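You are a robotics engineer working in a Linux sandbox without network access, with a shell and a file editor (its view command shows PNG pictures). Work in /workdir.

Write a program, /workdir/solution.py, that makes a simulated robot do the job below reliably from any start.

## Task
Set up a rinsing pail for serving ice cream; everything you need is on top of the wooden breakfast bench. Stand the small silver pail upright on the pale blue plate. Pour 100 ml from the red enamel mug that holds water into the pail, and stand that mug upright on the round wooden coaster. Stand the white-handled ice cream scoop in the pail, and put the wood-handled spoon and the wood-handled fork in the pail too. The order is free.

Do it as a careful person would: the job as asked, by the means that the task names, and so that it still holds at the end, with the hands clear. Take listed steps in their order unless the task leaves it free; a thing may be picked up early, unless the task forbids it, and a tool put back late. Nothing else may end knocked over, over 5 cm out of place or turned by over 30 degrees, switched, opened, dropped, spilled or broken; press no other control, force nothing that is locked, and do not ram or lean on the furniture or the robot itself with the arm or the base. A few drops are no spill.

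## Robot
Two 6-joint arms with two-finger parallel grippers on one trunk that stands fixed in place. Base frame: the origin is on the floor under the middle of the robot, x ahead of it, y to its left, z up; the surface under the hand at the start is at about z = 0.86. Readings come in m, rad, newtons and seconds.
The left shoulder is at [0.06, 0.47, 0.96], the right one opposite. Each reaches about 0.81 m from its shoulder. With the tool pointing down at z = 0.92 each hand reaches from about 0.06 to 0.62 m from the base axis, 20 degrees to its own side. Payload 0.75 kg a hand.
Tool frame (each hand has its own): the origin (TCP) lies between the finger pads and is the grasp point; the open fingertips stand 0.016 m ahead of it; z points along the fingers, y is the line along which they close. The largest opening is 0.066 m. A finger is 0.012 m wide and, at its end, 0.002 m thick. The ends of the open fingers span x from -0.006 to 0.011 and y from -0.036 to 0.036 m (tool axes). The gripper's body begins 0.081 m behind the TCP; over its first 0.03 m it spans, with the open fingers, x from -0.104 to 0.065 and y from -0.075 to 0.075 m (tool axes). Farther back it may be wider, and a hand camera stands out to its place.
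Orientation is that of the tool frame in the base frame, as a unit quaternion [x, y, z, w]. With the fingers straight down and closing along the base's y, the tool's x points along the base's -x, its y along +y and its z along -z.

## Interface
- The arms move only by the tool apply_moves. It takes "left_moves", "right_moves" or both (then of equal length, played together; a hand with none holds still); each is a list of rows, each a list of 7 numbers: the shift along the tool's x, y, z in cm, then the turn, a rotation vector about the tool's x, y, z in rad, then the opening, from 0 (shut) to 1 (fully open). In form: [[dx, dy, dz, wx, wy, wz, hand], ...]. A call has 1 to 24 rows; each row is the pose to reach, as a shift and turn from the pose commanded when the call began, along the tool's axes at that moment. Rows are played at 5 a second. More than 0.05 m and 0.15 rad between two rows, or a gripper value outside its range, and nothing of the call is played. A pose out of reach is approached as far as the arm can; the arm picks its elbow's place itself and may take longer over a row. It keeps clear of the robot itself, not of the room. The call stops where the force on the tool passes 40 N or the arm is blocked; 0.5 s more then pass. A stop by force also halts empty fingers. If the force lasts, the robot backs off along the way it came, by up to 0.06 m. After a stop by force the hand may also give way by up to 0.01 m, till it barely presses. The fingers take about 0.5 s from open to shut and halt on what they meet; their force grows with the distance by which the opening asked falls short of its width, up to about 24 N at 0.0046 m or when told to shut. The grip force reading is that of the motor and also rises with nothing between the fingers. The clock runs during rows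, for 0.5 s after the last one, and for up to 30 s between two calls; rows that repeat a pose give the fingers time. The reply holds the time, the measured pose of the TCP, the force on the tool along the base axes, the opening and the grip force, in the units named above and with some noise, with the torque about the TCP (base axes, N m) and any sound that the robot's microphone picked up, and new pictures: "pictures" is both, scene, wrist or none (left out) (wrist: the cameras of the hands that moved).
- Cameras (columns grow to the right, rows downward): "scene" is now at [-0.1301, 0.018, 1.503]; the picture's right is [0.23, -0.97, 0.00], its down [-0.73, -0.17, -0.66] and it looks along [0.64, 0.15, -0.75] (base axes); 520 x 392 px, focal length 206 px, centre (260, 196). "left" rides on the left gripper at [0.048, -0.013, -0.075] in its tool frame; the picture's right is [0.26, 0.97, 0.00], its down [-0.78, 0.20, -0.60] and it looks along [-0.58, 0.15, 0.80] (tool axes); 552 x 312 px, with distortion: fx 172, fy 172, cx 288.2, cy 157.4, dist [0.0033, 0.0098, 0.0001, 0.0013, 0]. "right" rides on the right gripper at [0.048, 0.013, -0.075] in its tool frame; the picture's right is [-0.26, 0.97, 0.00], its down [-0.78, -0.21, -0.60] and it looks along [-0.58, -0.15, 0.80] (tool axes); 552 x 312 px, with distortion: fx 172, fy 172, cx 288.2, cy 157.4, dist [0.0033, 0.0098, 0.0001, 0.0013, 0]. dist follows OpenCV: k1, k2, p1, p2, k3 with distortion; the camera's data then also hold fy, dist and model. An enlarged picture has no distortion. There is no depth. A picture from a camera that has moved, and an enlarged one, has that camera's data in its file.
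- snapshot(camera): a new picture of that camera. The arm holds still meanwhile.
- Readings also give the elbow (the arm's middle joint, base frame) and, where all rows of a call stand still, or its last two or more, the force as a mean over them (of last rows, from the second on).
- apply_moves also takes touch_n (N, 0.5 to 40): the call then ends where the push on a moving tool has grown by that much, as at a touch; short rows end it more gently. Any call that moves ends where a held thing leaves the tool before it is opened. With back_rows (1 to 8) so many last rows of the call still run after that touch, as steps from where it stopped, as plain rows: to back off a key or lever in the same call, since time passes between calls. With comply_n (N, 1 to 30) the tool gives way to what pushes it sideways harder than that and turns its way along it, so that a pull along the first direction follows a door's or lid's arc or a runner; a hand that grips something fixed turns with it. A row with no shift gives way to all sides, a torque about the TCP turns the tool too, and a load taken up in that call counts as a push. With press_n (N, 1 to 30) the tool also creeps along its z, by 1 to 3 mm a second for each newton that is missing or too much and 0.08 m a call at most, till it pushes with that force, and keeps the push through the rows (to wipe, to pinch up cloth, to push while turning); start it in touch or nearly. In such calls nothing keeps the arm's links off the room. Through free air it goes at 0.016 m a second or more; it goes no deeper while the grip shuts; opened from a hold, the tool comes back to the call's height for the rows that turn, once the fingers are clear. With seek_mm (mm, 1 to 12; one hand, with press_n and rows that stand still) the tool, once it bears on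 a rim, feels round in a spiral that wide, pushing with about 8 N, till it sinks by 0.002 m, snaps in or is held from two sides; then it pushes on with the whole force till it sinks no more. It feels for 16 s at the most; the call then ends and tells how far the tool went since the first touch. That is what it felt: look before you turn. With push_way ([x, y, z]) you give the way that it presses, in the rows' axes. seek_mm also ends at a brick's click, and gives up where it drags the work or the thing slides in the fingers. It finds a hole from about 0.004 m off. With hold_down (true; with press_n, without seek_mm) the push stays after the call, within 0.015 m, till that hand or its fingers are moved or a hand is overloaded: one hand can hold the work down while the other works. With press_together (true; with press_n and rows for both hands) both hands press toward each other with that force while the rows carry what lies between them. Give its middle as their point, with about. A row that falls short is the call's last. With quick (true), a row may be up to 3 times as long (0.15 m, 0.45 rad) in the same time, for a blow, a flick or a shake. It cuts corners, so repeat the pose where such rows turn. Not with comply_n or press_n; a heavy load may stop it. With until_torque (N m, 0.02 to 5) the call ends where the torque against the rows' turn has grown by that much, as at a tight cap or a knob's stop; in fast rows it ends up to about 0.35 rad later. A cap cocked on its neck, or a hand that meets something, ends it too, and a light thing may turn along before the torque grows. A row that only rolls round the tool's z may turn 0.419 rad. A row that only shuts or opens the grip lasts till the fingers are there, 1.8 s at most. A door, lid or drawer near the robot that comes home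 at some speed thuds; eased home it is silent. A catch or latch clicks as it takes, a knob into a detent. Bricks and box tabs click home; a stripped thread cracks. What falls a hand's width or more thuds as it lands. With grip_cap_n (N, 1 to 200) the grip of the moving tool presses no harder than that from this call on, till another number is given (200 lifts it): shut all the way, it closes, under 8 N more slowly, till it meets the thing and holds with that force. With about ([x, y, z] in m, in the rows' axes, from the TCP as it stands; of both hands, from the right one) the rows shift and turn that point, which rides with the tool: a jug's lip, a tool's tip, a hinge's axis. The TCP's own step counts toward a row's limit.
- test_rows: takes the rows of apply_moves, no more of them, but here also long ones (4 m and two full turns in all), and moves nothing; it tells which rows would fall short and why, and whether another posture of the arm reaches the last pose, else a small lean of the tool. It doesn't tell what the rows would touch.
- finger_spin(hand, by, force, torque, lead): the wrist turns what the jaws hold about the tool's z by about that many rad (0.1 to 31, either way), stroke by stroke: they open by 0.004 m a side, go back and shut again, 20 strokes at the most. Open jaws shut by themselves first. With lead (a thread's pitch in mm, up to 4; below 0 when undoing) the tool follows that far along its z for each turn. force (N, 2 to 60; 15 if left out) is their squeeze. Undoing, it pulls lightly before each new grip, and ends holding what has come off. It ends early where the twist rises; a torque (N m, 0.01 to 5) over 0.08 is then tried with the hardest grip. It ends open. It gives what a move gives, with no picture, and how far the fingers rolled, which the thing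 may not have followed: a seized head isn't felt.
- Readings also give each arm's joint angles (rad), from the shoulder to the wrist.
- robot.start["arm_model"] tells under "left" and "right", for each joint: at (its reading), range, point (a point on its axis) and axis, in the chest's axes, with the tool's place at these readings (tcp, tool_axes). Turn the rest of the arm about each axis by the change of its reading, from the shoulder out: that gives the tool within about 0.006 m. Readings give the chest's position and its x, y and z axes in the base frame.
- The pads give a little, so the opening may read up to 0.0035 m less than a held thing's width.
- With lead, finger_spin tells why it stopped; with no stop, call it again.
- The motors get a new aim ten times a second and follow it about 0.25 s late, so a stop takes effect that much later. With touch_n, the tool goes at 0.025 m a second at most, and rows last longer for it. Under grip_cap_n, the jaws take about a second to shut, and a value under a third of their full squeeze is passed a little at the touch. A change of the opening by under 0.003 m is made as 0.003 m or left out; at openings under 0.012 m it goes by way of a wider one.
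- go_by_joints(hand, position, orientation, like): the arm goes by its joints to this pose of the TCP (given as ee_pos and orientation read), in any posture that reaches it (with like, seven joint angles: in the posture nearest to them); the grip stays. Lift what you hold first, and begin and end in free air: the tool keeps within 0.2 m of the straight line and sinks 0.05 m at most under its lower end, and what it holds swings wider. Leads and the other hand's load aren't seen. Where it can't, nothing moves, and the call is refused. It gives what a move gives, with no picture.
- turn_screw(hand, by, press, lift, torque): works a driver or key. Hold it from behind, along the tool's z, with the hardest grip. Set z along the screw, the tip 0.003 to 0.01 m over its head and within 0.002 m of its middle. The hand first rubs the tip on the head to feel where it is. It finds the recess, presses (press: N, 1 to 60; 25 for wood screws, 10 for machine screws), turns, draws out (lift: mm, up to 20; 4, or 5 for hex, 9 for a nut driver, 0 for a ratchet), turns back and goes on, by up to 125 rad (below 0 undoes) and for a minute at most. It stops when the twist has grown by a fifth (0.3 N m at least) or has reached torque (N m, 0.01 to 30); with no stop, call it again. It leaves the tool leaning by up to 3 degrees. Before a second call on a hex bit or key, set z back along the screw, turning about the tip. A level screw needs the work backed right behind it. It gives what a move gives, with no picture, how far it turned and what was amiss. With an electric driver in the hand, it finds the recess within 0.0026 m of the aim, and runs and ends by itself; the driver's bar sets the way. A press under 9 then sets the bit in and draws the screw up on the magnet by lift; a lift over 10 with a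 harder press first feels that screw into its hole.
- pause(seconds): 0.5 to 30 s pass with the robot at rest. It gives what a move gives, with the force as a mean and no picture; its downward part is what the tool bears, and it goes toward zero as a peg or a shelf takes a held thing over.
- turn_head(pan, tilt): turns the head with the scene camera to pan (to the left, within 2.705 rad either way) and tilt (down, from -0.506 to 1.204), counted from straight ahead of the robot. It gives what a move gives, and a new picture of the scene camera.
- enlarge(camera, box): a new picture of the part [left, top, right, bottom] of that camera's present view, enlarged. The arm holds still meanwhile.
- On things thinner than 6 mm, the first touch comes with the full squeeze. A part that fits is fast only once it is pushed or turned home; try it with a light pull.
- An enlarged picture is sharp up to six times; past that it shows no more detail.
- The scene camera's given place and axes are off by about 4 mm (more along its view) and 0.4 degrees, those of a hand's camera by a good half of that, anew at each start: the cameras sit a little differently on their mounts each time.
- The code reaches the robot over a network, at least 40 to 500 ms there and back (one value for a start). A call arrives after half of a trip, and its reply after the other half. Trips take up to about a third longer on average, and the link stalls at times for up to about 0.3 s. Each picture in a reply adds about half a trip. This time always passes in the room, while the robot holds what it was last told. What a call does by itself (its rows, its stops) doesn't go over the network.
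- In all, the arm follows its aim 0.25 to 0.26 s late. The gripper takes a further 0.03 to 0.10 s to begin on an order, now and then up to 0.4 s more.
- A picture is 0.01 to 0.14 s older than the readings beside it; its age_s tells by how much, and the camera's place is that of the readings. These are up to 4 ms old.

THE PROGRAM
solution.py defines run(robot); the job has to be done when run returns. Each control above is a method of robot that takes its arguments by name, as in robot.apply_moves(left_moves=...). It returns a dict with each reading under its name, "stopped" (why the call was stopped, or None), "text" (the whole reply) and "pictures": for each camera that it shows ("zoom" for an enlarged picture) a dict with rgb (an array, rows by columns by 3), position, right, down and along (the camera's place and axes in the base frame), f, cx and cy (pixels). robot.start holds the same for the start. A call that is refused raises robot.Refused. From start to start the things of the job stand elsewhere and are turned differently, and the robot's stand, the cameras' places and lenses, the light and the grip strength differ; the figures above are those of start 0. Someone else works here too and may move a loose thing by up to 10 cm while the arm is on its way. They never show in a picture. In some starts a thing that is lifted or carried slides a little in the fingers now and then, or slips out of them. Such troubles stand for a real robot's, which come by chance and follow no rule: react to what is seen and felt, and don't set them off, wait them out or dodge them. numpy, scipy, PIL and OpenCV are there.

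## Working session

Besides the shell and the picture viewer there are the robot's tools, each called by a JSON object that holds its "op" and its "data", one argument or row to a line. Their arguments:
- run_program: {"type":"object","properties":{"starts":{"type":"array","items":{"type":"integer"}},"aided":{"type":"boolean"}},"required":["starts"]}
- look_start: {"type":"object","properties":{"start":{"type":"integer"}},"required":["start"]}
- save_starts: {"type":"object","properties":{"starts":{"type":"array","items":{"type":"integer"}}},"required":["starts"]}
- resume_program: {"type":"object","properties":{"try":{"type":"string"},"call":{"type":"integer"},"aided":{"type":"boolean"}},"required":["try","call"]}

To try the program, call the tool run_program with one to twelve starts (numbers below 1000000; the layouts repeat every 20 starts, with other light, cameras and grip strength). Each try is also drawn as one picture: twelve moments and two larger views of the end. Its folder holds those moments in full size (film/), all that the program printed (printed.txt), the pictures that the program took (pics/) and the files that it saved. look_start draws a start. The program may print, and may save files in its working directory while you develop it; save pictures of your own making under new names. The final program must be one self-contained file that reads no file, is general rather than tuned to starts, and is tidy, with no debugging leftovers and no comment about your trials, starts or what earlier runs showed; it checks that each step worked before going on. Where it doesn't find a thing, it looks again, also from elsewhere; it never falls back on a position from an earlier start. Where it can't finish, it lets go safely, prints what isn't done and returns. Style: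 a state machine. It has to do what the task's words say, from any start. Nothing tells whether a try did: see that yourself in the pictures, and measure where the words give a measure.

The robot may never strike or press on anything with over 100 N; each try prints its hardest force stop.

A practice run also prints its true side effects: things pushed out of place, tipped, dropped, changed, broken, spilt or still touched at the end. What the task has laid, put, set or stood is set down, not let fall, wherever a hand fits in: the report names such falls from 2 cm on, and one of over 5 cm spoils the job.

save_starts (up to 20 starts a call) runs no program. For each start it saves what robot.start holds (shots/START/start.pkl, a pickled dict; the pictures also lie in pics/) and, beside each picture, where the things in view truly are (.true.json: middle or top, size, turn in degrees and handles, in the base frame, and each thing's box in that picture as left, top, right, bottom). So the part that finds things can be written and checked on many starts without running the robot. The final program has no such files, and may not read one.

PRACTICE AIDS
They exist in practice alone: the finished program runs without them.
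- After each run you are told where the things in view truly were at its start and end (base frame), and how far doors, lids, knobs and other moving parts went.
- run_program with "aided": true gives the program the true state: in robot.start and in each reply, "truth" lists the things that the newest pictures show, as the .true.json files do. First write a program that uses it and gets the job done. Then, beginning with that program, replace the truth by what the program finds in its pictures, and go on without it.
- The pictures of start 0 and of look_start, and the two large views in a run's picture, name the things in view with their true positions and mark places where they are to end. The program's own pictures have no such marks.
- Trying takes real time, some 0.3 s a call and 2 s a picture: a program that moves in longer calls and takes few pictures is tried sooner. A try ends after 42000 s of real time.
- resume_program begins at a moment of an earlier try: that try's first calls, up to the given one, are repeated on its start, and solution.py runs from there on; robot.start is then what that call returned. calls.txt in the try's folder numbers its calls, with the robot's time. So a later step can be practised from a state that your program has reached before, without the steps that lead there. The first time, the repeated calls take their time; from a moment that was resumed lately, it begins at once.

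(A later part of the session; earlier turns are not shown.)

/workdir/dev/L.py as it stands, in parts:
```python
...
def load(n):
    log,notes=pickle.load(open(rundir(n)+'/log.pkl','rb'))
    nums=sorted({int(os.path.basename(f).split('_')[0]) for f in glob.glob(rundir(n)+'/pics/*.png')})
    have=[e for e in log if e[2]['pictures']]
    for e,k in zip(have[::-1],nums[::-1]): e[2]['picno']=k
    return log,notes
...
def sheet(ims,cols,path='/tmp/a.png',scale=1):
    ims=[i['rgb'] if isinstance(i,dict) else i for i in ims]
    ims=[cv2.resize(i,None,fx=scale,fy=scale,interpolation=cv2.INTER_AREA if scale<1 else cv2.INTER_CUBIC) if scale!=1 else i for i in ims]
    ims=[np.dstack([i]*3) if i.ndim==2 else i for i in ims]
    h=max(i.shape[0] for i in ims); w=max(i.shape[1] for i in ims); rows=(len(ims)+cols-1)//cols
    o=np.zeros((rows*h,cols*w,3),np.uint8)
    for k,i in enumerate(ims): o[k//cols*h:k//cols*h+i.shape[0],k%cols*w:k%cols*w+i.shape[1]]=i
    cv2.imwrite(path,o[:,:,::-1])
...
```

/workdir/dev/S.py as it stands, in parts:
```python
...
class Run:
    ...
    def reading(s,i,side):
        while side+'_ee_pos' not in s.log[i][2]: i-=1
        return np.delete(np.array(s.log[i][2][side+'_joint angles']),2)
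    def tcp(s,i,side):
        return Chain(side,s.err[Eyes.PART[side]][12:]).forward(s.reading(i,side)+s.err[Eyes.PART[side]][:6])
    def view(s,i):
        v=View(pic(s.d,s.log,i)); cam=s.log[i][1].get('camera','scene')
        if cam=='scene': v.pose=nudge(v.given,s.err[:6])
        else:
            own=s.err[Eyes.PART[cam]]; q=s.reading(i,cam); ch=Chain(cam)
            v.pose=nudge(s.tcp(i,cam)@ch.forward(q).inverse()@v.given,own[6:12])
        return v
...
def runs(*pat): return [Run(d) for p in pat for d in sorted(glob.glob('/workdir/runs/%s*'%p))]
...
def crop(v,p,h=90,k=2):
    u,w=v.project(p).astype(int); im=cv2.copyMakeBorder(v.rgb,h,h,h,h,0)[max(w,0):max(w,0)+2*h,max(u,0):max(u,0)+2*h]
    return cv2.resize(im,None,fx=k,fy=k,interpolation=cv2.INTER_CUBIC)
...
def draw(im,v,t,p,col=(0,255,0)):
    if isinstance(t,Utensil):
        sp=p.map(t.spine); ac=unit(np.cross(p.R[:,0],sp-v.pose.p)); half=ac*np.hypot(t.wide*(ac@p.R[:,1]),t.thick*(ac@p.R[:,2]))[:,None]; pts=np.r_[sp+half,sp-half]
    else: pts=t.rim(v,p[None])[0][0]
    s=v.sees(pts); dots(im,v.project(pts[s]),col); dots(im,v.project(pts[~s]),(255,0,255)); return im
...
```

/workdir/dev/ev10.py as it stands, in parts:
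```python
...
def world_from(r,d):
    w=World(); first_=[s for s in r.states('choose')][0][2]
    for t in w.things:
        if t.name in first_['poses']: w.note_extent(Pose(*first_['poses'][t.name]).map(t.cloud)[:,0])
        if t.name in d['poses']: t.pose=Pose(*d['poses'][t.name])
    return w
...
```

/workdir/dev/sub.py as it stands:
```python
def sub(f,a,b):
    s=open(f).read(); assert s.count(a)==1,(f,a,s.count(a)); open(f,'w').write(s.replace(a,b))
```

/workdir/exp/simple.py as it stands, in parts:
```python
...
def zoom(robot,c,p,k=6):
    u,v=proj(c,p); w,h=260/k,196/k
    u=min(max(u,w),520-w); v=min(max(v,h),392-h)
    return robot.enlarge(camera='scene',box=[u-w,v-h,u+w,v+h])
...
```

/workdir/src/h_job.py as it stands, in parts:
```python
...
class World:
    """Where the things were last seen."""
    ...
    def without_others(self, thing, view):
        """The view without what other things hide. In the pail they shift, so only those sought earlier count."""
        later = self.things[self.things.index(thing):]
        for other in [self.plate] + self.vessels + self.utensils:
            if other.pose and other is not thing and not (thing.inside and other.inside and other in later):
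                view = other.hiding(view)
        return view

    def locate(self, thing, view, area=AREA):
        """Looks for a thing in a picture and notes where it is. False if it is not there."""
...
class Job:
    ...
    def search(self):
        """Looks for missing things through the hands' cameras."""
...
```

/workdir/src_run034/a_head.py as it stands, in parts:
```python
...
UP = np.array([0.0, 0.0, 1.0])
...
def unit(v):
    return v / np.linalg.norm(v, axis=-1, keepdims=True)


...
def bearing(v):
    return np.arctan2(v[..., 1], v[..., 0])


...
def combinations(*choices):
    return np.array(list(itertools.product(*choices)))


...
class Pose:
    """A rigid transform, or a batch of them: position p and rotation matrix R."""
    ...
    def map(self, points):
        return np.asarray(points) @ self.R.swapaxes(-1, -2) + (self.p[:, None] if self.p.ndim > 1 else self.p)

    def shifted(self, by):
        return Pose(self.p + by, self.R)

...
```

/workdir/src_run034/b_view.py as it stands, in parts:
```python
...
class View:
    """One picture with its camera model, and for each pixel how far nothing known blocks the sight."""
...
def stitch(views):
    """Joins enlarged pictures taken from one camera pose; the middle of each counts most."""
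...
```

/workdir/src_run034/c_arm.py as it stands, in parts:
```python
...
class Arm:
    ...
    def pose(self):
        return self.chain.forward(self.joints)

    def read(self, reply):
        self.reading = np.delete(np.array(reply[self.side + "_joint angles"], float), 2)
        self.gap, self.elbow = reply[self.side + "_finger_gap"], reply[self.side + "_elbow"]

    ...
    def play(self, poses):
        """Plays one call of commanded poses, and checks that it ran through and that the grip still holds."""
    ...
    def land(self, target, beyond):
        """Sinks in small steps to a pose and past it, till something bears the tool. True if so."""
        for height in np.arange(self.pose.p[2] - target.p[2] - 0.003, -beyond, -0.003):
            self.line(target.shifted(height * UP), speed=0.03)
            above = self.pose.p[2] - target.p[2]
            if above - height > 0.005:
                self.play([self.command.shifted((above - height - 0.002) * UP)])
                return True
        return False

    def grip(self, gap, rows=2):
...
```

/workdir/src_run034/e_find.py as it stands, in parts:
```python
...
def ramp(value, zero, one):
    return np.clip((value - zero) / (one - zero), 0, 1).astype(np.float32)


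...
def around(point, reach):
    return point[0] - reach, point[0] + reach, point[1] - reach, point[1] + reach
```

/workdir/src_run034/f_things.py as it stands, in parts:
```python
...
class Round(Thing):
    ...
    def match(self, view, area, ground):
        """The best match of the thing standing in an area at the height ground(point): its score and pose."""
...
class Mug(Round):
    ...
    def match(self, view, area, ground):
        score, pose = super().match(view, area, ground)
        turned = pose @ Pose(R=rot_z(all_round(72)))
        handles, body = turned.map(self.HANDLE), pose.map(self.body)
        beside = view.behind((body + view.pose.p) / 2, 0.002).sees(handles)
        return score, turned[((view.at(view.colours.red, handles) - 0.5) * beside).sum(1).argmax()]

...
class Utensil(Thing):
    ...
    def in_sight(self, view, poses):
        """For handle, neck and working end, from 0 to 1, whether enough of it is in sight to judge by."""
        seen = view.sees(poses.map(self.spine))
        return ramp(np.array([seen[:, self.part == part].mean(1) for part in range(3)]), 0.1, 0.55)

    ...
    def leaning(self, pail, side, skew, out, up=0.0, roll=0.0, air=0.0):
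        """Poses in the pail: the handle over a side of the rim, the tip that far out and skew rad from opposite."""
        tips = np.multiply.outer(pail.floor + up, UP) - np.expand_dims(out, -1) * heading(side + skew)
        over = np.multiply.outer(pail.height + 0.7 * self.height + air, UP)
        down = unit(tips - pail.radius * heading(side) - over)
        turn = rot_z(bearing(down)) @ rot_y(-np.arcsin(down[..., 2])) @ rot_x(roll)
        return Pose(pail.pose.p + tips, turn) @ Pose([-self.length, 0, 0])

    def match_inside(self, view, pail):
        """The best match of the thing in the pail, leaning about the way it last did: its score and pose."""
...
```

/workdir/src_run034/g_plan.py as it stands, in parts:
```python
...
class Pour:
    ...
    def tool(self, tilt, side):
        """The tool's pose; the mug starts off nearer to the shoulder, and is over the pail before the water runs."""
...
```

{"op": "run_program", "data": {
  "starts": [2006,2010,2016],
  "aided": true
}}

```text
start 2006: the program ran to its end; ended at 632 s after 352 calls; force stops 2, the hardest at 51 N; side effects: none; picture: runs/035_start2006/film.png
truly, at the start (base frame, m): ice pail middle [0.38, -0.03, 0.91], turned 90.0 degrees; dessert plate middle [0.34, 0.15, 0.866], turned 90.0 degrees; enamel camping mug middle [0.38, 0.348, 0.897], turned 90.0 degrees; birch coaster middle [0.366, 0.56, 0.864], turned 135.0 degrees; ice cream scoop middle [0.226, 0.415, 0.873], turned 77.0 degrees; wood-handled spoon middle [0.244, -0.21, 0.864], turned -71.0 degrees; wood-handled fork middle [0.286, -0.095, 0.864], turned 90.0 degrees; enamel water jug middle [0.523, -0.43, 0.945], turned -150.0 degrees; halved orange middle [0.508, 0.295, 0.892], turned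 -150.0 degrees; halved orange middle [0.508, 0.205, 0.892], turned 170.0 degrees; walnut middle [0.488, 0.432, 0.881], turned 130.0 degrees; walnut middle [0.518, 0.416, 0.881], turned -20.0 degrees; batter jug middle [0.533, -0.668, 0.92], turned -110.0 degrees; walnut middle [0.516, 0.451, 0.881], turned 80.0 degrees; small cutting board middle [0.55, 0.25, 0.867], turned 90.0 degrees; walnut middle [0.549, 0.433, 0.881], turned -170.0 degrees
truly, at the end (base frame, m): ice pail middle [0.335, 0.143, 0.923], turned 66.0 degrees; dessert plate middle [0.34, 0.15, 0.866], turned 90.0 degrees; enamel camping mug middle [0.355, 0.569, 0.906], turned 139.0 degrees; birch coaster middle [0.366, 0.56, 0.864], turned 136.0 degrees; ice cream scoop middle [0.346, 0.16, 0.948], turned -99.0 degrees; wood-handled spoon middle [0.331, 0.135, 0.94], turned -169.0 degrees; wood-handled fork middle [0.33, 0.118, 0.944], turned -172.0 degrees
truly, parts that move: breakfast bench third top drawer slides from 0 (shut) to 710 (open) mm: 0 at the start, 0 to 0 on the way, 0 at the end
Setback in take: stopped in row 1 (right hand): the force on the tool passed its limit at 51 N (the readings are from after the stop); the commanded pose is now the measured one
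Setback in take: stopped in row 1 (right hand): the force on the tool passed its limit at 51 N (the readings are from after the stop); the commanded pose is now the measured one
The rinsing pail is set up, with about 103 ml of water.

start 2010: the program ran to its end; ended at 489 s after 253 calls; force stops 0; side effects: none; picture: runs/035_start2010/film.png
truly, at the start (base frame, m): ice pail middle [0.38, -0.03, 0.91], turned 90.0 degrees; dessert plate middle [0.34, 0.15, 0.866], turned 90.0 degrees; enamel camping mug middle [0.373, 0.321, 0.897], turned -94.0 degrees; birch coaster middle [0.39, 0.503, 0.864], turned -84.0 degrees; ice cream scoop middle [0.286, 0.413, 0.873], turned 87.0 degrees; wood-handled spoon middle [0.243, -0.103, 0.864], turned 58.0 degrees; wood-handled fork middle [0.295, -0.185, 0.864], turned -101.0 degrees; enamel water jug middle [0.523, -0.43, 0.945], turned -150.0 degrees; halved orange middle [0.508, 0.295, 0.892], turned -150.0 degrees; halved orange middle [0.508, 0.205, 0.892], turned 170.0 degrees; walnut middle [0.488, 0.432, 0.881], turned 130.0 degrees; walnut middle [0.518, 0.416, 0.881], turned -20.0 degrees; batter jug middle [0.533, -0.668, 0.92], turned -110.0 degrees; walnut middle [0.516, 0.451, 0.881], turned 80.0 degrees; small cutting board middle [0.55, 0.25, 0.867], turned 90.0 degrees; walnut middle [0.549, 0.433, 0.881], turned -170.0 degrees
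truly, at the end (base frame, m): ice pail middle [0.334, 0.143, 0.923], turned 67.0 degrees; dessert plate middle [0.34, 0.15, 0.866], turned 90.0 degrees; enamel camping mug middle [0.379, 0.485, 0.906], turned -113.0 degrees; birch coaster middle [0.39, 0.503, 0.864], turned -84.0 degrees; ice cream scoop middle [0.355, 0.164, 0.949], turned -98.0 degrees; wood-handled spoon middle [0.338, 0.135, 0.944], turned 92.0 degrees; wood-handled fork middle [0.35, 0.126, 0.942], turned -144.0 degrees
truly, parts that move: coffee brewer switch turns from 0 (shut) to 50 (open) degrees: -0 at the start, -0 to -0 on the way, -0 at the end; waffle iron switch turns from 0 (shut) to 50 (open) degrees: -0 at the start, -0 to -0 on the way, -0 at the end; breakfast bench third top drawer slides from 0 (shut) to 710 (open) mm: 0 at the start, 0 to 0 on the way, 0 at the end; coffee mill crank turns from 0 (shut) to 360 (open) degrees: 0 at the start, 0 to 0 on the way, 0 at the end
Setback in approach: the mug has been moved
The rinsing pail is set up, with about 100 ml of water.

start 2016: the program ran to its end; ended at 542 s after 276 calls; force stops 0; side effects: none; picture: runs/035_start2016/film.png
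truly, at the start (base frame, m): ice pail middle [0.43, -0.03, 0.91], turned 90.0 degrees; dessert plate middle [0.39, 0.15, 0.866], turned 90.0 degrees; enamel camping mug middle [0.417, 0.364, 0.897], turned 4.0 degrees; birch coaster middle [0.394, 0.466, 0.864], turned -93.0 degrees; ice cream scoop middle [0.275, 0.378, 0.873], turned 83.0 degrees; wood-handled spoon middle [0.296, -0.246, 0.864], turned 73.0 degrees; wood-handled fork middle [0.332, -0.157, 0.864], turned -100.0 degrees; enamel water jug middle [0.573, -0.43, 0.945], turned -150.0 degrees; halved orange middle [0.558, 0.205, 0.892], turned 170.0 degrees; halved orange middle [0.558, 0.295, 0.892], turned -150.0 degrees; batter jug middle [0.583, -0.668, 0.92], turned -110.0 degrees; stoneware mug middle [0.561, 0.025, 0.905], turned -120.0 degrees; walnut middle [0.538, 0.432, 0.881], turned 130.0 degrees; ground coffee jar middle [0.57, -0.23, 0.903], turned -90.0 degrees; small cutting board middle [0.6, 0.25, 0.867], turned 90.0 degrees
truly, at the end (base frame, m): ice pail middle [0.391, 0.146, 0.923], turned 75.0 degrees; dessert plate middle [0.39, 0.15, 0.866], turned 90.0 degrees; enamel camping mug middle [0.409, 0.461, 0.906], turned -13.0 degrees; birch coaster middle [0.394, 0.466, 0.864], turned -93.0 degrees; ice cream scoop middle [0.398, 0.163, 0.948], turned -102.0 degrees; wood-handled spoon middle [0.4, 0.13, 0.946], turned 32.0 degrees; wood-handled fork middle [0.382, 0.111, 0.948], turned -156.0 degrees
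truly, parts that move: waffle iron switch turns from 0 (shut) to 50 (open) degrees: -0 at the start, -0 to -0 on the way, -0 at the end; breakfast bench third top drawer slides from 0 (shut) to 710 (open) mm: 0 at the start, 0 to 0 on the way, 0 at the end; coffee brewer switch turns from 0 (shut) to 50 (open) degrees: -0 at the start, -0 to -0 on the way, -0 at the end
The rinsing pail is set up, with about 96 ml of water.
```

```bash
cd /workdir; cat > dev/fs.py <<'E'
exec(open('/workdir/dev/S.py').read())
for r in runs(*sys.argv[1:]):
    for j,e in enumerate(r.log):
        if 'force on the tool' in (e[2].get('stopped') or ''):
            st=r.state_at(j); side=st[2]['arm']; print(r.name,st[1],st[2]['thing'],side,'tool z',r.tcp(j,side).R[:,2])
            for i in range(j-7,j+3):
                n,k,d=r.log[i]
                if side+'_force' in d: print(i,n[:6],r.state_at(i)[1],r.tcp(i,side).p.round(4),'gap',d[side+'_finger_gap'],'g',d[side+'_gripper_force'],'F',d[side+'_force'],'T',d[side+'_torque'],r.reading(i,side),np.round(k.get(side+'_moves',[[0]])[-1],2)[-1:])
            print(e[2]['text'][:300])
E
python3 dev/fs.py 035_start2006 028_start1013
```

```text
035_start2006 take spoon right tool z [ 0.4631  0.1441 -0.8745]
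269 apply_ confirm [ 0.1699 -0.2362  0.8733] gap 0.0382 g 0.4 F [1.2, 0.5, 8.5] T [-0.22, -0.03, -0.2] [ 1.487 -0.204  2.578 -0.737  0.648  1.73 ] [0.58]
270 apply_ confirm [ 0.1697 -0.2357  0.8728] gap 0.0386 g 1.6 F [-5.1, -0.7, 19.2] T [-0.81, -0.38, -0.5] [ 1.491 -0.202  2.581 -0.75   0.644  1.749] [0.58]
271 apply_ confirm [ 0.1696 -0.236   0.8722] gap 0.0398 g 2.9 F [-13.3, -6.6, 33.3] T [-1.0, -0.4, -0.44] [ 1.496 -0.202  2.587 -0.766  0.641  1.77 ] [0.58]
272 apply_ confirm [ 0.1699 -0.2363  0.8724] gap 0.0382 g 0.7 F [-6.8, -6.4, 16.1] T [-0.22, -0.27, -0.01] [ 1.494 -0.202  2.585 -0.761  0.644  1.759] [0.58]
273 pause confirm [ 0.1699 -0.2363  0.8724] gap 0.0382 g 0.6 F [-6.9, -7.5, 15.1] T [-0.29, -0.28, 0.0] [ 1.494 -0.202  2.585 -0.761  0.644  1.758] [0]
275 apply_ take [ 0.1723 -0.2412  0.8727] gap 0.0261 g 6.4 F [-7.7, -13.3, 23.5] T [-0.41, -0.3, -0.14] [ 1.484 -0.208  2.588 -0.749  0.658  1.749] [0.35]
276 apply_ take [ 0.1719 -0.2417  0.8729] gap 0.0246 g 0.8 F [-1.8, 2.8, 3.4] T [-0.38, -0.06, -0.26] [ 1.487 -0.209  2.588 -0.747  0.663  1.754] [0.]
277 apply_ let_go [ 0.1727 -0.2418  0.8731] gap 0.0242 g 0.1 F [-2.5, -0.3, 3.4] T [-0.24, -0.22, -0.14] [ 1.485 -0.209  2.588 -0.75   0.663  1.752] [0.35]
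278 apply_ let_go [ 0.171  -0.2398  0.8731] gap 0.0371 g 0.0 F [-4.3, 2.1, 0.0] T [-0.24, -0.23, -0.13] [ 1.489 -0.209  2.587 -0.749  0.656  1.744] [0.58]
time_s: 489.4
left_ee_pos: [0.1146, 0.7407, 1.1995]
left_orientation: [-0.647, 0.762, 0.013, -0.014]
left_force: [0.3, -5.3, -7.6]
left_mean force: [1.21, 0.74, 7.59]
left_torque: [0.35, 0.05, 0.12]
left_finger_gap: 0.0484
left_gripper_force: 0.1
left_joint angles: [-1.344, -0.169, 0.0, 1.279, -0.04
035_start2006 take spoon right tool z [ 0.4526  0.1765 -0.8741]
299 apply_ confirm [ 0.173  -0.2441  0.8769] gap 0.0382 g 0.1 F [-0.5, -0.1, 8.4] T [-0.3, -0.1, -0.27] [ 1.456 -0.262  2.618 -0.738  0.614  1.646] [0.58]
300 apply_ confirm [ 0.1735 -0.2442  0.8758] gap 0.0386 g 0.5 F [-7.4, 1.9, 15.9] T [-0.74, -0.22, -0.47] [ 1.454 -0.258  2.62  -0.745  0.609  1.653] [0.58]
301 apply_ confirm [ 0.1734 -0.2433  0.8759] gap 0.0394 g 1.7 F [-10.1, -6.8, 27.7] T [-1.09, -0.32, -0.71] [ 1.461 -0.257  2.623 -0.764  0.607  1.679] [0.58]
302 apply_ confirm [ 0.1731 -0.2435  0.8757] gap 0.0386 g 1.4 F [-6.2, -7.7, 12.0] T [-0.22, -0.15, 0.05] [ 1.461 -0.257  2.623 -0.761  0.607  1.655] [0.58]
303 pause confirm [ 0.1729 -0.2436  0.8756] gap 0.0386 g 1.5 F [-5.9, -9.3, 12.1] T [-0.24, -0.15, 0.03] [ 1.461 -0.257  2.623 -0.759  0.607  1.653] [0]
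305 apply_ take [ 0.1759 -0.2485  0.8755] gap 0.0265 g 6.0 F [-6.7, -8.2, 21.8] T [-0.86, -0.36, -0.34] [ 1.452 -0.258  2.623 -0.75   0.627  1.644] [0.35]
306 apply_ take [ 0.175  -0.2477  0.8751] gap 0.0218 g 0.0 F [0.8, 1.0, -1.7] T [0.33, 0.21, 0.12] [ 1.454 -0.257  2.623 -0.749  0.623  1.642] [0.]
307 apply_ let_go [ 0.1753 -0.248   0.8752] gap 0.0218 g 0.0 F [1.4, -0.2, -1.1] T [0.33, 0.21, 0.2] [ 1.454 -0.257  2.623 -0.75   0.625  1.644] [0.35]
308 apply_ let_go [ 0.1734 -0.2462  0.8757] gap 0.0367 g 0.2 F [-3.0, 4.7, -0.7] T [0.0, 0.14, -0.05] [ 1.463 -0.257  2.621 -0.75   0.625  1.653] [0.58]
time_s: 542.7
left_ee_pos: [0.1145, 0.7407, 1.1996]
left_orientation: [-0.648, 0.761, 0.013, -0.013]
left_force: [-1.0, -4.9, -5.5]
left_mean force: [-0.1, -4.76, -7.58]
left_torque: [0.36, 0.0, 0.04]
left_finger_gap: 0.0484
left_gripper_force: 0.1
left_joint angles: [-1.344, -0.169, 0.0, 1.279, -0.
028_start1013 take scoop left tool z [ 0.006  -0.0007 -1.    ]
164 apply_ confirm [0.2513 0.4556 0.9188] gap 0.0481 g 0.0 F [-0.3, 1.5, 8.4] T [-0.04, 0.52, -0.03] [ 0.061 -0.45   2.496  0.023  1.073 -1.681] [0.73]
165 pause confirm [0.2515 0.4555 0.9188] gap 0.0481 g 0.0 F [-1.2, 2.0, 6.7] T [-0.05, 0.46, -0.01] [ 0.061 -0.45   2.496  0.023  1.072 -1.681] [0]
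167 apply_ confirm [0.2521 0.4546 0.8791] gap 0.0481 g 0.0 F [0.0, 2.2, 8.4] T [0.15, 0.41, -0.06] [ 0.065 -0.344  2.573  0.024  0.897 -1.672] [0.73]
168 pause confirm [0.2521 0.4546 0.8791] gap 0.0481 g 0.1 F [-0.6, 1.1, 8.0] T [0.13, 0.45, -0.08] [ 0.065 -0.344  2.573  0.024  0.897 -1.672] [0]
170 apply_ take [0.2524 0.4539 0.8791] gap 0.033 g 0.1 F [0.4, -2.0, 7.0] T [0.08, 0.47, -0.04] [ 0.063 -0.344  2.573  0.031  0.895 -1.681] [0.5]
171 apply_ take [0.2524 0.4537 0.8791] gap 0.026 g 27.0 F [-0.3, 2.9, 1.3] T [-0.13, 0.04, 0.01] [ 0.065 -0.344  2.573  0.03   0.895 -1.679] [0.]
172 apply_ let_go [0.2524 0.4533 0.8791] gap 0.033 g 0.1 F [1.3, -2.0, 1.5] T [0.09, 0.16, -0.05] [ 0.063 -0.344  2.573  0.035  0.895 -1.684] [0.5]
173 apply_ let_go [0.2524 0.4536 0.8791] gap 0.0481 g 0.1 F [-0.3, -0.2, 0.3] T [-0.12, -0.07, 0.03] [ 0.063 -0.344  2.573  0.033  0.895 -1.684] [0.73]
time_s: 357.1
left_ee_pos: [0.2551, 0.4526, 0.8792]
left_orientation: [0.759, 0.651, -0.002, 0.015]
left_force: [-0.3, 2.9, 1.3]
left_mean force: [0.8, -1.61, 9.77]
left_torque: [-0.13, 0.04, 0.01]
left_finger_gap: 0.026
left_gripper_force: 27.0
left_joint angles: [0.065, -0.344, 0.0, 2.573, 0.03, 0
```

```bash
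cd /workdir && cat > dev/land.py <<'E'
exec(open('/workdir/dev/S.py').read())
rows=[]
for r in runs(*sys.argv[1:]):
    for j,_,d in r.states('take'):
        if d['thing'] not in('fork','spoon'): continue
        side=d['arm']; r.err=d['errors']; I=[j-7,j-6,j-5,j-4,j-3,j-2,j+1,j+2]
        F=[r.log[i][2].get(side+'_force',[0,0,np.nan])[2] for i in I]; Z=[1e3*(r.tcp(i,side).p[2]-.86) for i in I]; T=r.tcp(j-2,side)
        print(r.name[:3],r.name[-4:],d['thing'][:2],side[0],'Fz',' '.join('%3.0f'%f for f in F),'| z',' '.join('%4.1f'%z for z in Z),'| lean %4.1f pitch %2.0f q2 %.2f q4 %.2f'%(np.degrees(np.arcsin(T.R[2,1])),np.degrees(np.arccos(-T.R[2,2])),*r.reading(j-2,side)[[2,4]]),'gap',r.log[j+1][2][side+'_finger_gap'],r.log[j+2][2][side+'_finger_gap'])
E
python3 dev/land.py 029 031 035
```

```text
029 1100 fo r Fz   3   5  10  15  22  12  12  12 | z 18.0 15.5 15.4 15.4 15.4 15.4 15.3 15.2 | lean -0.2 pitch 15 q2 1.90 q4 0.83 gap 0.0238 0.0139
029 1100 sp r Fz   6   7  12  12  17  12  14  12 | z 22.0 17.7 17.7 17.7 17.9 17.9 17.9 17.8 | lean -0.1 pitch 29 q2 1.35 q4 1.38 gap 0.0245 0.0139
029 1101 fo r Fz   6   6  10  16  20  12  13   8 | z 20.1 16.6 16.7 16.2 15.8 15.8 16.4 16.4 | lean  0.1 pitch 15 q2 1.48 q4 1.00 gap 0.0252 0.014
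029 1101 sp r Fz   6   7  13  20  24  10   7   7 | z 21.9 19.2 17.7 17.2 17.4 17.3 17.0 17.0 | lean  0.6 pitch 29 q2 2.24 q4 0.93 gap 0.0228 0.014
029 1102 fo r Fz   6   7   7  12  18  14  14  13 | z 21.4 16.6 15.6 15.7 15.6 15.6 16.1 16.0 | lean -0.0 pitch 14 q2 1.25 q4 1.10 gap 0.0249 0.0142
029 1102 sp r Fz   6   4  10  15  21  14  15  14 | z 19.4 16.3 16.2 16.1 15.9 15.9 15.7 16.2 | lean  0.2 pitch 14 q2 1.43 q4 1.31 gap 0.0255 0.0142
029 1103 fo r Fz   6   5  -0  13  18  14  11  10 | z 22.0 17.3 16.0 16.7 16.6 16.6 16.5 16.5 | lean -0.4 pitch 15 q2 1.65 q4 0.94 gap 0.0245 0.0139
029 1103 sp r Fz   6   5  15  18  23  14  10  12 | z 19.8 16.9 15.5 15.5 15.8 15.8 15.8 15.8 | lean -0.0 pitch 28 q2 1.63 q4 1.54 gap 0.0245 0.0138
029 1104 fo r Fz   8   8   8  13  20  14  12  11 | z 25.1 23.8 19.9 18.1 18.2 18.2 18.3 18.5 | lean  0.2 pitch 29 q2 2.24 q4 0.81 gap 0.0243 0.0141
029 1104 sp r Fz   6   7   8  16  18  12   9  10 | z 23.1 20.5 18.0 17.7 17.7 17.7 18.1 17.8 | lean -0.1 pitch 29 q2 2.08 q4 0.48 gap 0.0255 0.0141
029 1105 fo r Fz   7   7  12  18  24  13  11  11 | z 21.7 18.4 17.0 17.2 17.0 17.0 17.8 17.2 | lean  0.1 pitch 15 q2 2.00 q4 0.83 gap 0.0232 0.0138
029 1105 sp r Fz   6   6   7  14  23  16  12  12 | z 20.6 17.2 14.5 14.4 14.4 14.5 14.5 14.5 | lean  0.1 pitch 29 q2 2.01 q4 1.19 gap 0.0237 0.0138
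029 1106 fo r Fz   5   6   6  16  19  14  12  14 | z 22.2 18.4 15.8 16.0 15.7 15.7 15.7 15.6 | lean -0.3 pitch 15 q2 1.64 q4 0.93 gap 0.0241 0.0139
029 1106 sp r Fz   7   8   6   8   8   7   8   9 | z 21.7 19.5 15.7 12.4  9.4  7.9  7.6  7.1 | lean  0.3 pitch 29 q2 2.58 q4 0.65 gap 0.023 0.0137
029 1106 sp l Fz   6 nan  14   6  16  11   8   8 | z 40.9 40.9 28.9 29.0 28.8 28.8 28.9 29.6 | lean -1.0 pitch 29 q2 1.89 q4 0.97 gap 0.0232 0.0
029 1106 sp l Fz   6   6   4   5   6   6   7   6 | z 31.0 29.0 25.9 23.3 19.3 16.4 16.4 16.4 | lean  0.1 pitch 14 q2 2.12 q4 0.97 gap 0.023 0.0
029 1106 fo l Fz   5 nan   6  10  15  11   6   8 | z 38.6 38.6 22.2 21.7 21.4 21.4 21.8 21.8 | lean -0.8 pitch  1 q2 1.84 q4 1.03 gap 0.0238 0.0055
029 1106 fo l Fz nan   6  14  18  22  12   6  12 | z 40.9 23.1 21.0 21.0 21.3 21.3 21.5 21.5 | lean -0.8 pitch  1 q2 1.85 q4 1.02 gap 0.0235 0.0053
029 1107 fo r Fz   5   8   8  18  20  12   6  10 | z 21.4 17.5 15.5 15.7 15.9 15.9 15.9 15.9 | lean -0.3 pitch  1 q2 1.44 q4 1.18 gap 0.0235 0.0138
029 1107 sp r Fz   7   7   9  12  20  13   7   9 | z 21.4 18.3 15.6 15.6 15.6 15.6 15.6 15.6 | lean  0.7 pitch  1 q2 2.11 q4 0.93 gap 0.0237 0.014
031 1100 fo r Fz   7   5   5  18  20  14  14  12 | z 21.8 16.7 15.7 15.4 15.2 15.6 15.6 15.6 | lean  0.2 pitch  0 q2 1.74 q4 1.03 gap 0.0241 0.0139
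031 1100 sp r Fz   6   0   9  11  18   7  10  11 | z 22.8 18.1 17.2 17.5 17.3 17.2 17.6 17.6 | lean  0.1 pitch 14 q2 1.45 q4 1.23 gap 0.0241 0.0139
031 1116 fo r Fz   6   6   6   3  17   8   5   2 | z 27.4 23.7 20.6 17.0 16.9 16.9 17.0 17.0 | lean -1.0 pitch 14 q2 1.98 q4 0.90 gap 0.0228 0.0139
031 1116 sp r Fz   6   6   8  14  22  12  14   8 | z 21.6 20.3 16.5 16.6 16.7 16.6 16.4 16.4 | lean -0.4 pitch 15 q2 2.11 q4 0.80 gap 0.0253 0.0139
031 1121 fo r Fz   6   5   8  16  17   9  11   9 | z 19.0 15.8 15.9 14.7 15.9 15.9 15.1 16.0 | lean -0.1 pitch 15 q2 1.47 q4 0.99 gap 0.0247 0.0139
031 1121 sp r Fz   8   7  11  20  25  13  11  10 | z 21.2 18.4 15.5 15.6 15.9 15.9 16.3 16.1 | lean  0.4 pitch 14 q2 2.08 q4 1.04 gap 0.0245 0.0141
031 1122 fo r Fz   5   6   9  12  16   7  11  10 | z 21.7 17.1 16.4 16.2 15.6 15.4 15.7 15.7 | lean  0.0 pitch 15 q2 1.28 q4 1.09 gap 0.025 0.0138
031 1122 sp r Fz   6   6  16  17  22  13   9  12 | z 20.4 16.1 16.0 16.0 15.8 15.8 15.5 15.5 | lean  0.4 pitch 14 q2 1.58 q4 1.23 gap 0.0246 0.0138
031 1122 sp l Fz   5  11   4  17  16  12  13   9 | z 21.5 16.6 16.5 17.4 17.4 17.4 17.3 17.7 | lean  0.2 pitch 14 q2 1.28 q4 1.02 gap 0.0237 0.0138
031 1123 fo r Fz   6   6   8  14  18  14  10  11 | z 23.0 18.9 16.7 16.8 16.2 16.2 16.2 16.3 | lean  0.0 pitch 15 q2 1.64 q4 0.94 gap 0.0245 0.0137
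031 1123 sp r Fz   5   6   9  13  22  14  12  11 | z 20.7 17.8 15.7 15.6 15.9 15.9 15.6 15.8 | lean -0.1 pitch 29 q2 1.63 q4 1.54 gap 0.0241 0.0137
031 1124 fo r Fz   5   6   8  15  25  14  16  18 | z 22.6 18.6 16.7 15.4 15.6 15.6 15.8 15.3 | lean  0.6 pitch  1 q2 2.06 q4 0.93 gap 0.025 0.014
031 1124 sp l Fz   5   2   9  16  19   9   4   4 | z 22.3 19.5 18.1 17.9 19.1 19.1 19.0 19.0 | lean  0.1 pitch 15 q2 1.35 q4 0.99 gap 0.0238 0.014
031 1125 fo r Fz   5   4   8  16  21  14  13  11 | z 20.6 15.7 16.0 15.9 15.5 15.5 15.5 16.3 | lean -0.0 pitch 15 q2 2.04 q4 0.83 gap 0.0245 0.014
031 1125 sp r Fz   6   7   6  13  20  13  14  12 | z 20.7 17.9 15.3 15.1 15.1 15.1 15.2 15.2 | lean  0.5 pitch 29 q2 2.01 q4 1.19 gap 0.0248 0.014
031 1127 fo r Fz   6   6   7  12  18  14   9   9 | z 22.7 19.3 16.4 16.5 16.0 15.7 15.7 15.7 | lean -0.3 pitch 15 q2 1.61 q4 0.96 gap 0.0236 0.0138
031 1127 sp r Fz   6   6   6  14  19  15  10  12 | z 22.0 19.7 16.2 15.1 15.1 15.1 15.0 15.3 | lean -0.6 pitch 29 q2 1.91 q4 1.29 gap 0.0238 0.014
031 1130 fo r Fz   7   6   6  12  20  14  13  12 | z 24.0 20.8 18.8 18.2 18.2 18.2 18.0 18.0 | lean  0.2 pitch 29 q2 2.14 q4 0.98 gap 0.0242 0.0139
031 1130 fo r Fz   7   7   6  11  20  14  14  13 | z 25.0 22.0 18.7 18.5 18.3 18.1 18.5 18.0 | lean  0.1 pitch 29 q2 2.14 q4 0.98 gap 0.0247 0.0139
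031 1130 sp r Fz   6   5   8  19  21  12  13  14 | z 19.5 15.8 14.9 15.4 14.9 14.7 15.3 15.1 | lean  0.2 pitch 29 q2 1.68 q4 1.26 gap 0.0245 0.0139
031 1137 fo r Fz   6   6   6  14  19  14  11  11 | z 23.2 18.4 16.5 16.5 16.6 16.6 16.0 16.0 | lean  0.6 pitch  1 q2 1.58 q4 1.13 gap 0.0238 0.0137
031 1137 sp r Fz   7   7   5   7   3   5   6   6 | z 21.3 18.0 15.2 12.8  9.8  6.3  5.8  5.6 | lean  0.4 pitch 29 q2 2.21 q4 0.88 gap 0.0227 0.0137
035 2006 fo r Fz   6   6   8  15  21  10  10   6 | z 20.5 15.9 16.1 15.6 15.7 15.6 15.7 15.7 | lean -0.1 pitch 14 q2 1.63 q4 0.93 gap 0.0242 0.014
035 2006 sp r Fz   8   8   8  19  33  16  24   3 | z 19.1 16.2 13.3 12.8 12.2 12.5 12.7 12.9 | lean  0.4 pitch 29 q2 2.58 q4 0.64 gap 0.0261 0.0246
035 2006 sp r Fz   8   8   8  16  28  12  22  -2 | z 23.2 20.2 16.9 15.8 15.9 15.7 15.5 15.1 | lean  0.2 pitch 29 q2 2.62 q4 0.61 gap 0.0265 0.0218
035 2006 sp r Fz   8   8  11  18  34  12   8   6 | z 23.6 20.7 18.2 17.8 18.2 18.1 16.6 16.1 | lean  0.4 pitch 29 q2 2.64 q4 0.58 gap 0.0234 0.014
035 2010 fo r Fz   6   5  13  23  29  12   9  12 | z 22.6 18.7 17.8 17.3 18.1 17.4 18.1 18.1 | lean  0.2 pitch 29 q2 2.15 q4 0.98 gap 0.0238 0.0138
035 2010 sp r Fz   5   6   6  17  22  15  13  14 | z 20.3 16.6 15.8 15.1 15.5 15.5 15.1 15.0 | lean -0.7 pitch 15 q2 1.77 q4 1.08 gap 0.0246 0.0138
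035 2016 fo r Fz   6   6   9  16  21  10  12  12 | z 23.7 19.4 18.4 17.8 18.4 18.3 18.8 18.8 | lean  0.4 pitch 14 q2 1.95 q4 0.92 gap 0.0247 0.0141
035 2016 sp r Fz   4   3  11  20  22  15  12  12 | z 19.8 16.8 16.3 15.7 15.6 15.7 15.6 15.7 | lean  0.1 pitch 14 q2 1.83 q4 1.19 gap 0.0251 0.0137
035 2016 sp l Fz   6   5  -0   9  12   8   8   8 | z 21.8 15.6 15.3 15.3 15.4 15.4 15.4 15.4 | lean -0.0 pitch 29 q2 1.32 q4 0.81 gap 0.0243 0.0141
```

```bash
cd /workdir && python3 - <<'E'
exec(open('/workdir/dev/S.py').read())
r=runs('035_start2006')[0]
ims=[r.view(274).rgb,r.view(304).rgb]
F=[f for f in sorted(glob.glob('runs/034_start2016/pics/*zoom.png')) if abs(json.load(open(f[:-4]+'.json'))['f']-300)<8]
print(F)
ims+=[cv2.imread(f)[:,:,::-1] for f in F[-5:-1]]
sheet(ims,3)
E
```

```text
['runs/034_start2016/pics/296_zoom.png', 'runs/034_start2016/pics/304_zoom.png', 'runs/034_start2016/pics/311_zoom.png', 'runs/034_start2016/pics/320_zoom.png', 'runs/034_start2016/pics/328_zoom.png']
```

View /tmp/a.png

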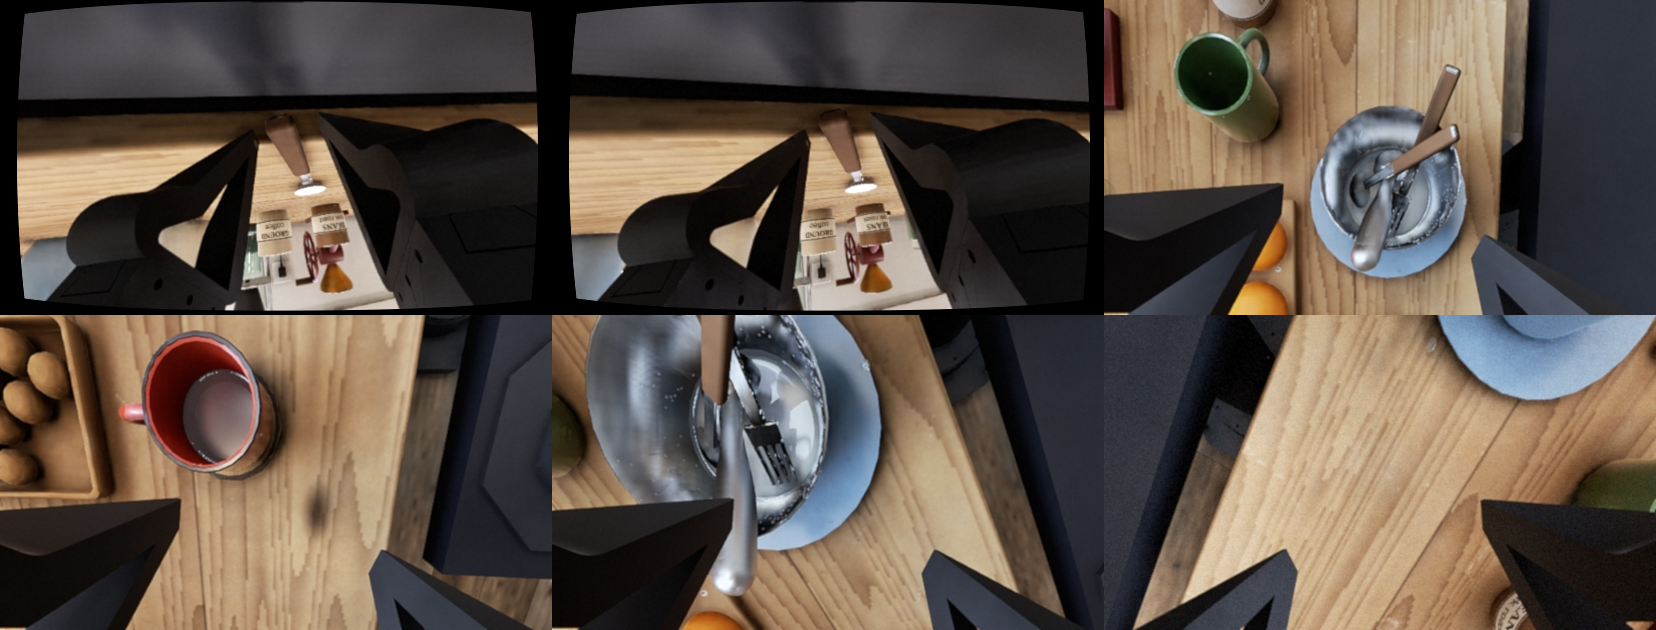

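```bash
cd /workdir && python3 - <<'E'
exec(open('dev/sub.py').read())
f='src/c_arm.py'
sub(f,'''        """Sinks in small steps to a pose and past it, till something bears the tool. True if so."""''','''        """Sinks in small steps to a pose and past it, till something bears the tool; then stops pressing."""''')
sub(f,'''                self.play([self.command.shifted((above - height - 0.002) * UP)])
                return True
        return False
''','''                self.play([self.command.shifted((above - height + 0.002) * UP)])
                break
''')
E
cat > dev/u16.py <<'E'
exec(open('/workdir/dev/S.py').read())
def load_pic(f):
    d=json.load(open(f[:-4]+'.json')); d['rgb']=cv2.imread(f)[:,:,::-1].copy(); return d
D='/workdir/runs/034_start2016/pics/'
r=runs('035_start2016')[0]; P=r.states('inspect')[-1][2]['poses']
w=World()
for t in w.things: t.pose=Pose(*P[t.name])
w.back=.5
F=[f for f in sorted(glob.glob(D+'*zoom.png')) if abs(json.load(open(f[:-4]+'.json'))['f']-760)<8][-8:]
ims=[]
for v in [stitch([View(load_pic(f)) for f in F[k:k+4]]) for k in(0,4)]+[View(load_pic(D+'%d_zoom.png'%k)) for k in(296,304)]:
    s,w.pail.pose=w.pail.match(v,around(w.pail.top,.05),w.ground); im=v.rgb.copy(); out=[]
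    for u in w.utensils:
        vv=w.without_others(u,v); s,p=u.match_inside(vv,w.pail); out.append('%s %.2f lean %.2f'%(u.name,s,bearing(-p.R[:,0]))); draw(im,vv,u,p,{'scoop':(0,255,0),'fork':(255,255,0),'spoon':(0,255,255)}[u.name])
        if s>.72*u.enough: u.pose=p
    print(out); c=copy.copy(v); c.rgb=im; ims.append(crop(c,w.pail.top,130,1.5))
sheet(ims,4)
E
python3 dev/u16.py
```

```text
['scoop 0.64 lean 1.27', 'fork 0.54 lean -1.91', 'spoon 0.14 lean -1.82']
['scoop 0.64 lean 1.29', 'fork 0.60 lean -1.92', 'spoon 0.14 lean -1.90']
['scoop 0.47 lean 1.24', 'fork 0.45 lean -2.06', 'spoon 0.28 lean -2.97']
['scoop 0.00 lean 1.24', 'fork 0.00 lean -2.06', 'spoon 0.00 lean -2.15']Traceback (most recent call last):
  File "/workdir/dev/u16.py", line 16, in <module>
    print(out); c=copy.copy(v); c.rgb=im; ims.append(crop(c,w.pail.top,130,1.5))
                                                     ~~~~^^^^^^^^^^^^^^^^^^^^^^
  File "<string>", line 69, in crop
cv2.error: OpenCV(4.12.0) /io/opencv/modules/imgproc/src/resize.cpp:4208: error: (-215:Assertion failed) !ssize.empty() in function 'resize'
```

View /tmp/a.png

```text
The path /tmp/a.png does not exist. Please provide a valid path.
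```

```bash
cd /workdir && sed -i 's/for k in(296,304)/for k in(296,)/; s/130,1.5/130,2/; s/sheet(ims,4)/sheet(ims,3)/' dev/u16.py && python3 dev/u16.py
```

```text
['scoop 0.64 lean 1.27', 'fork 0.54 lean -1.91', 'spoon 0.14 lean -1.82']
['scoop 0.64 lean 1.29', 'fork 0.60 lean -1.92', 'spoon 0.14 lean -1.90']
['scoop 0.47 lean 1.24', 'fork 0.45 lean -2.06', 'spoon 0.28 lean -2.97']
```

View /tmp/a.png

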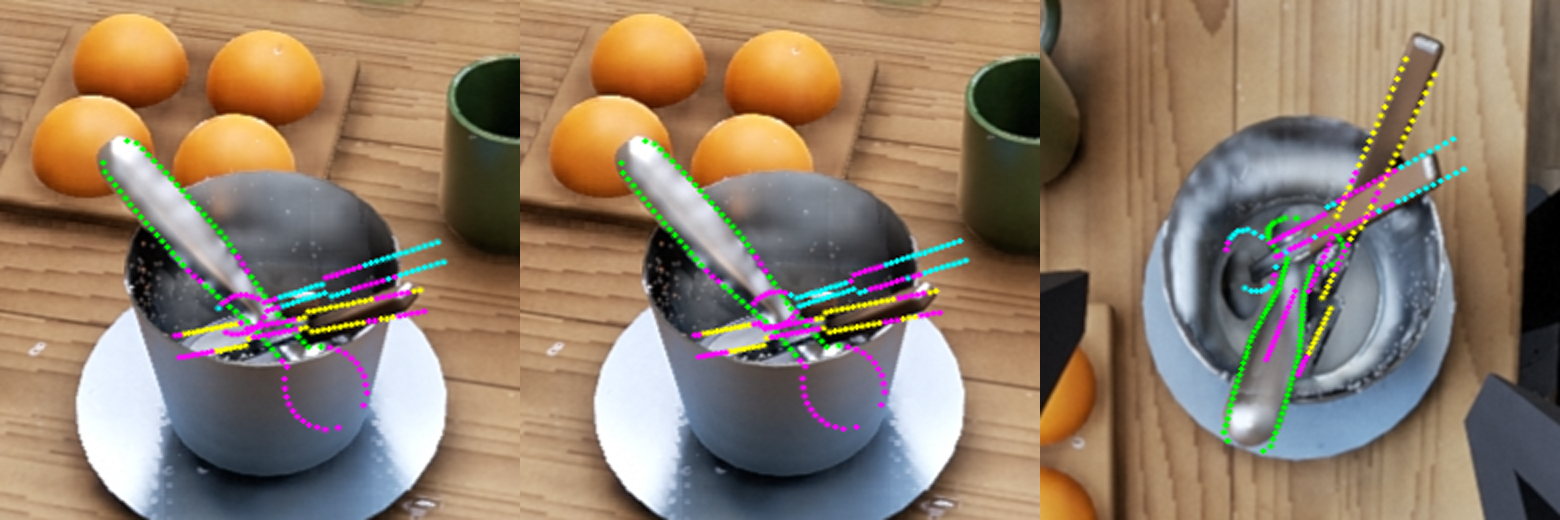

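```bash
cd /workdir && cat dev/ev10.py dev/ev11.py dev/sum11.py
```

```text
exec(open('/workdir/dev/S.py').read())
def world_from(r,d):
    w=World(); first_=[s for s in r.states('choose')][0][2]
    for t in w.things:
        if t.name in first_['poses']: w.note_extent(Pose(*first_['poses'][t.name]).map(t.cloud)[:,0])
        if t.name in d['poses']: t.pose=Pose(*d['poses'][t.name])
    return w
def hidden(w,thing,view):
    for other in [w.plate]+w.vessels+w.utensils:
        if other.pose and other is not thing: view=other.hiding(view)
    return view
# usage: ev11.py RUNS : utensil scores in every survey, replayed from the logged world before it
exec(open('/workdir/dev/ev10.py').read())
for r in runs(*sys.argv[1:]):
    print(r.name)
    for st in r.states('inspect'):
        w=world_from(r,st[2]); k=[j for j,s in enumerate(r.surveys()) if s[0]>st[0]][0]; r.err=st[2]['errors']; v=r.sv(k); out=[]
        for t in sorted(w.things,key=lambda t:t.inside):
            if isinstance(t,Utensil):
                h=w.without_others(t,v); s=None
                if t.inside:
                    s,p=t.match_inside(h,w.pail); c=copy.copy(t); c.pose=p
                    if s>.72*t.enough: h=c.hiding(h)
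                s2,p2=t.match(h,(0.12,min(.64,w.back+.02),-.6,.8),w.ground)
                out.append('%s %s ly %.2f/%.2f'%(t.name,'IN %.2f'%s if s is not None else '       ',s2,h.sees(p2.map(t.spine)).mean()))
            w.locate(t,v)
        print('  %3d'%st[0],' | '.join(out))
import sys,re,collections
D=collections.defaultdict(list)
for l in sys.stdin:
    for n,i,ly in re.findall(r'(scoop|fork|spoon) +(?:IN (-?[\d.]+))? +ly ([\d.]+)',l):
        if i: D[n+' in'].append(float(i)); D[n+' phantom'].append(float(ly))
        else: D[n+' lying'].append(float(ly))
for k in sorted(D): v=sorted(D[k]); print(k,len(v),v[:9],'...',v[-5:])
```

```bash
cd /workdir && cat > dev/ev14.py <<'E'
# in-pail scores, true and false (utensil not yet there), for variants of match_inside
exec(open('/workdir/dev/ev10.py').read())
def variant(self, view, pail, airs, wa):
    lean = bearing(-self.pose.R[:, 0])
    def score(guesses, slack):
        poses = self.leaning(pail, *guesses.T)
        broadside = np.linalg.norm(np.cross(poses.R[..., 0], unit(pail.top - view.pose.p)), axis=-1)
        doubt = (guesses - (lean, 0, 0.047, 0, 0, 0)) ** 2 @ (wa[0], 0.01, 400, 100, 0, wa[1])
        clear = ramp(broadside, 0, 0.6) * self.in_sight(view, poses)[0]
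        return self.score(view, poses, slack, margin=0) * clear - doubt
    guesses = combinations(lean + np.linspace(-1.2, 1.2, 49), np.linspace(-1.4, 1.4, 15), [0.047], (0, 0.02), [0], airs)
    return search(score, guesses, (0.015, 0.04, 0.001, 0.002, 0, 0.003))[0]
for r in runs(*sys.argv[1:]):
    ins=r.states('inspect'); last=r.states()[-1][2]
    for n,st in enumerate(ins):
        w=world_from(r,st[2])
        if not any(u.inside for u in w.utensils): continue
        k=[j for j,s in enumerate(r.surveys()) if s[0]>st[0]][0]; r.err=st[2]['errors']; V=[('scene',r.sv(k))]
        end=ins[n+1][0] if n+1<len(ins) else 1e9
        V+=[('hand',r.mview(i)) for i in r.pics() if st[0]<i<end and r.kind(i)[1]==300][:1]
        for kind,v in V:
            if kind=='scene': w.locate(w.pail,v)
            for u in w.utensils:
                true=u.inside; old=u.pose
                if not true:
                    later=[Pose(*s[2]['poses'][u.name]) for s in ins[n:] if s[2]['poses'][u.name][1][2,0]<-.3]
                    if not later: break
                    u.pose=later[0]
                h=w.without_others(u,v); s,p=u.match_inside(h,w.pail)
                if u.wooden: print(r.name,kind,u.name,true,'%.2f %.2f %.2f'%(s,variant(u,h,w.pail,(0,.04),(.1,10)),variant(u,h,w.pail,(0,.04),(.04,10))),flush=True)
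                if not true: u.pose=old; break
                if s>.72*u.enough: u.pose=p
E
export OMP_NUM_THREADS=1 OPENBLAS_NUM_THREADS=1; python3 dev/ev14.py 031 > /tmp/e1.txt & python3 dev/ev14.py 029_start110[023457] 032 035 > /tmp/e2.txt; wait; cat /tmp/e1.txt /tmp/e2.txt | python3 -c "
import sys,collections,numpy as np
D=collections.defaultdict(list)
for l in sys.stdin: a=l.split(); D[tuple(a[1:4])].append(list(map(float,a[4:])))
for k in sorted(D):
    for c in np.array(D[k]).T: print(k,len(c),np.sort(c)[:10] if k[2]=='True' else np.sort(c)[-8:])
"
```

```text
('hand', 'fork', 'True') 4 [0.46 0.47 0.5  0.55]
('hand', 'fork', 'True') 4 [0.42 0.46 0.54 0.54]
('hand', 'fork', 'True') 4 [0.43 0.47 0.51 0.53]
('hand', 'spoon', 'True') 4 [0.4  0.58 0.58 0.64]
('hand', 'spoon', 'True') 4 [0.44 0.58 0.58 0.73]
('hand', 'spoon', 'True') 4 [0.44 0.58 0.59 0.73]
('scene', 'fork', 'False') 22 [0.13 0.13 0.13 0.14 0.14 0.14 0.15 0.17]
('scene', 'fork', 'False') 22 [0.14 0.14 0.15 0.15 0.15 0.16 0.17 0.18]
('scene', 'fork', 'False') 22 [0.15 0.15 0.16 0.16 0.17 0.18 0.19 0.19]
('scene', 'fork', 'True') 46 [0.36 0.37 0.4  0.41 0.41 0.42 0.43 0.45 0.46 0.46]
('scene', 'fork', 'True') 46 [0.38 0.43 0.45 0.45 0.45 0.45 0.46 0.46 0.47 0.48]
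('scene', 'fork', 'True') 46 [0.39 0.41 0.45 0.46 0.46 0.47 0.47 0.48 0.48 0.48]
('scene', 'spoon', 'False') 25 [0.24 0.25 0.25 0.26 0.26 0.27 0.29 0.37]
('scene', 'spoon', 'False') 25 [0.25 0.25 0.26 0.26 0.27 0.28 0.28 0.37]
('scene', 'spoon', 'False') 25 [0.26 0.26 0.26 0.27 0.27 0.27 0.28 0.37]
('scene', 'spoon', 'True') 21 [0.19 0.24 0.26 0.28 0.33 0.34 0.36 0.39 0.39 0.39]
('scene', 'spoon', 'True') 21 [0.26 0.26 0.3  0.32 0.32 0.38 0.4  0.4  0.41 0.44]
('scene', 'spoon', 'True') 21 [0.2  0.22 0.32 0.32 0.32 0.38 0.39 0.41 0.41 0.44]
```

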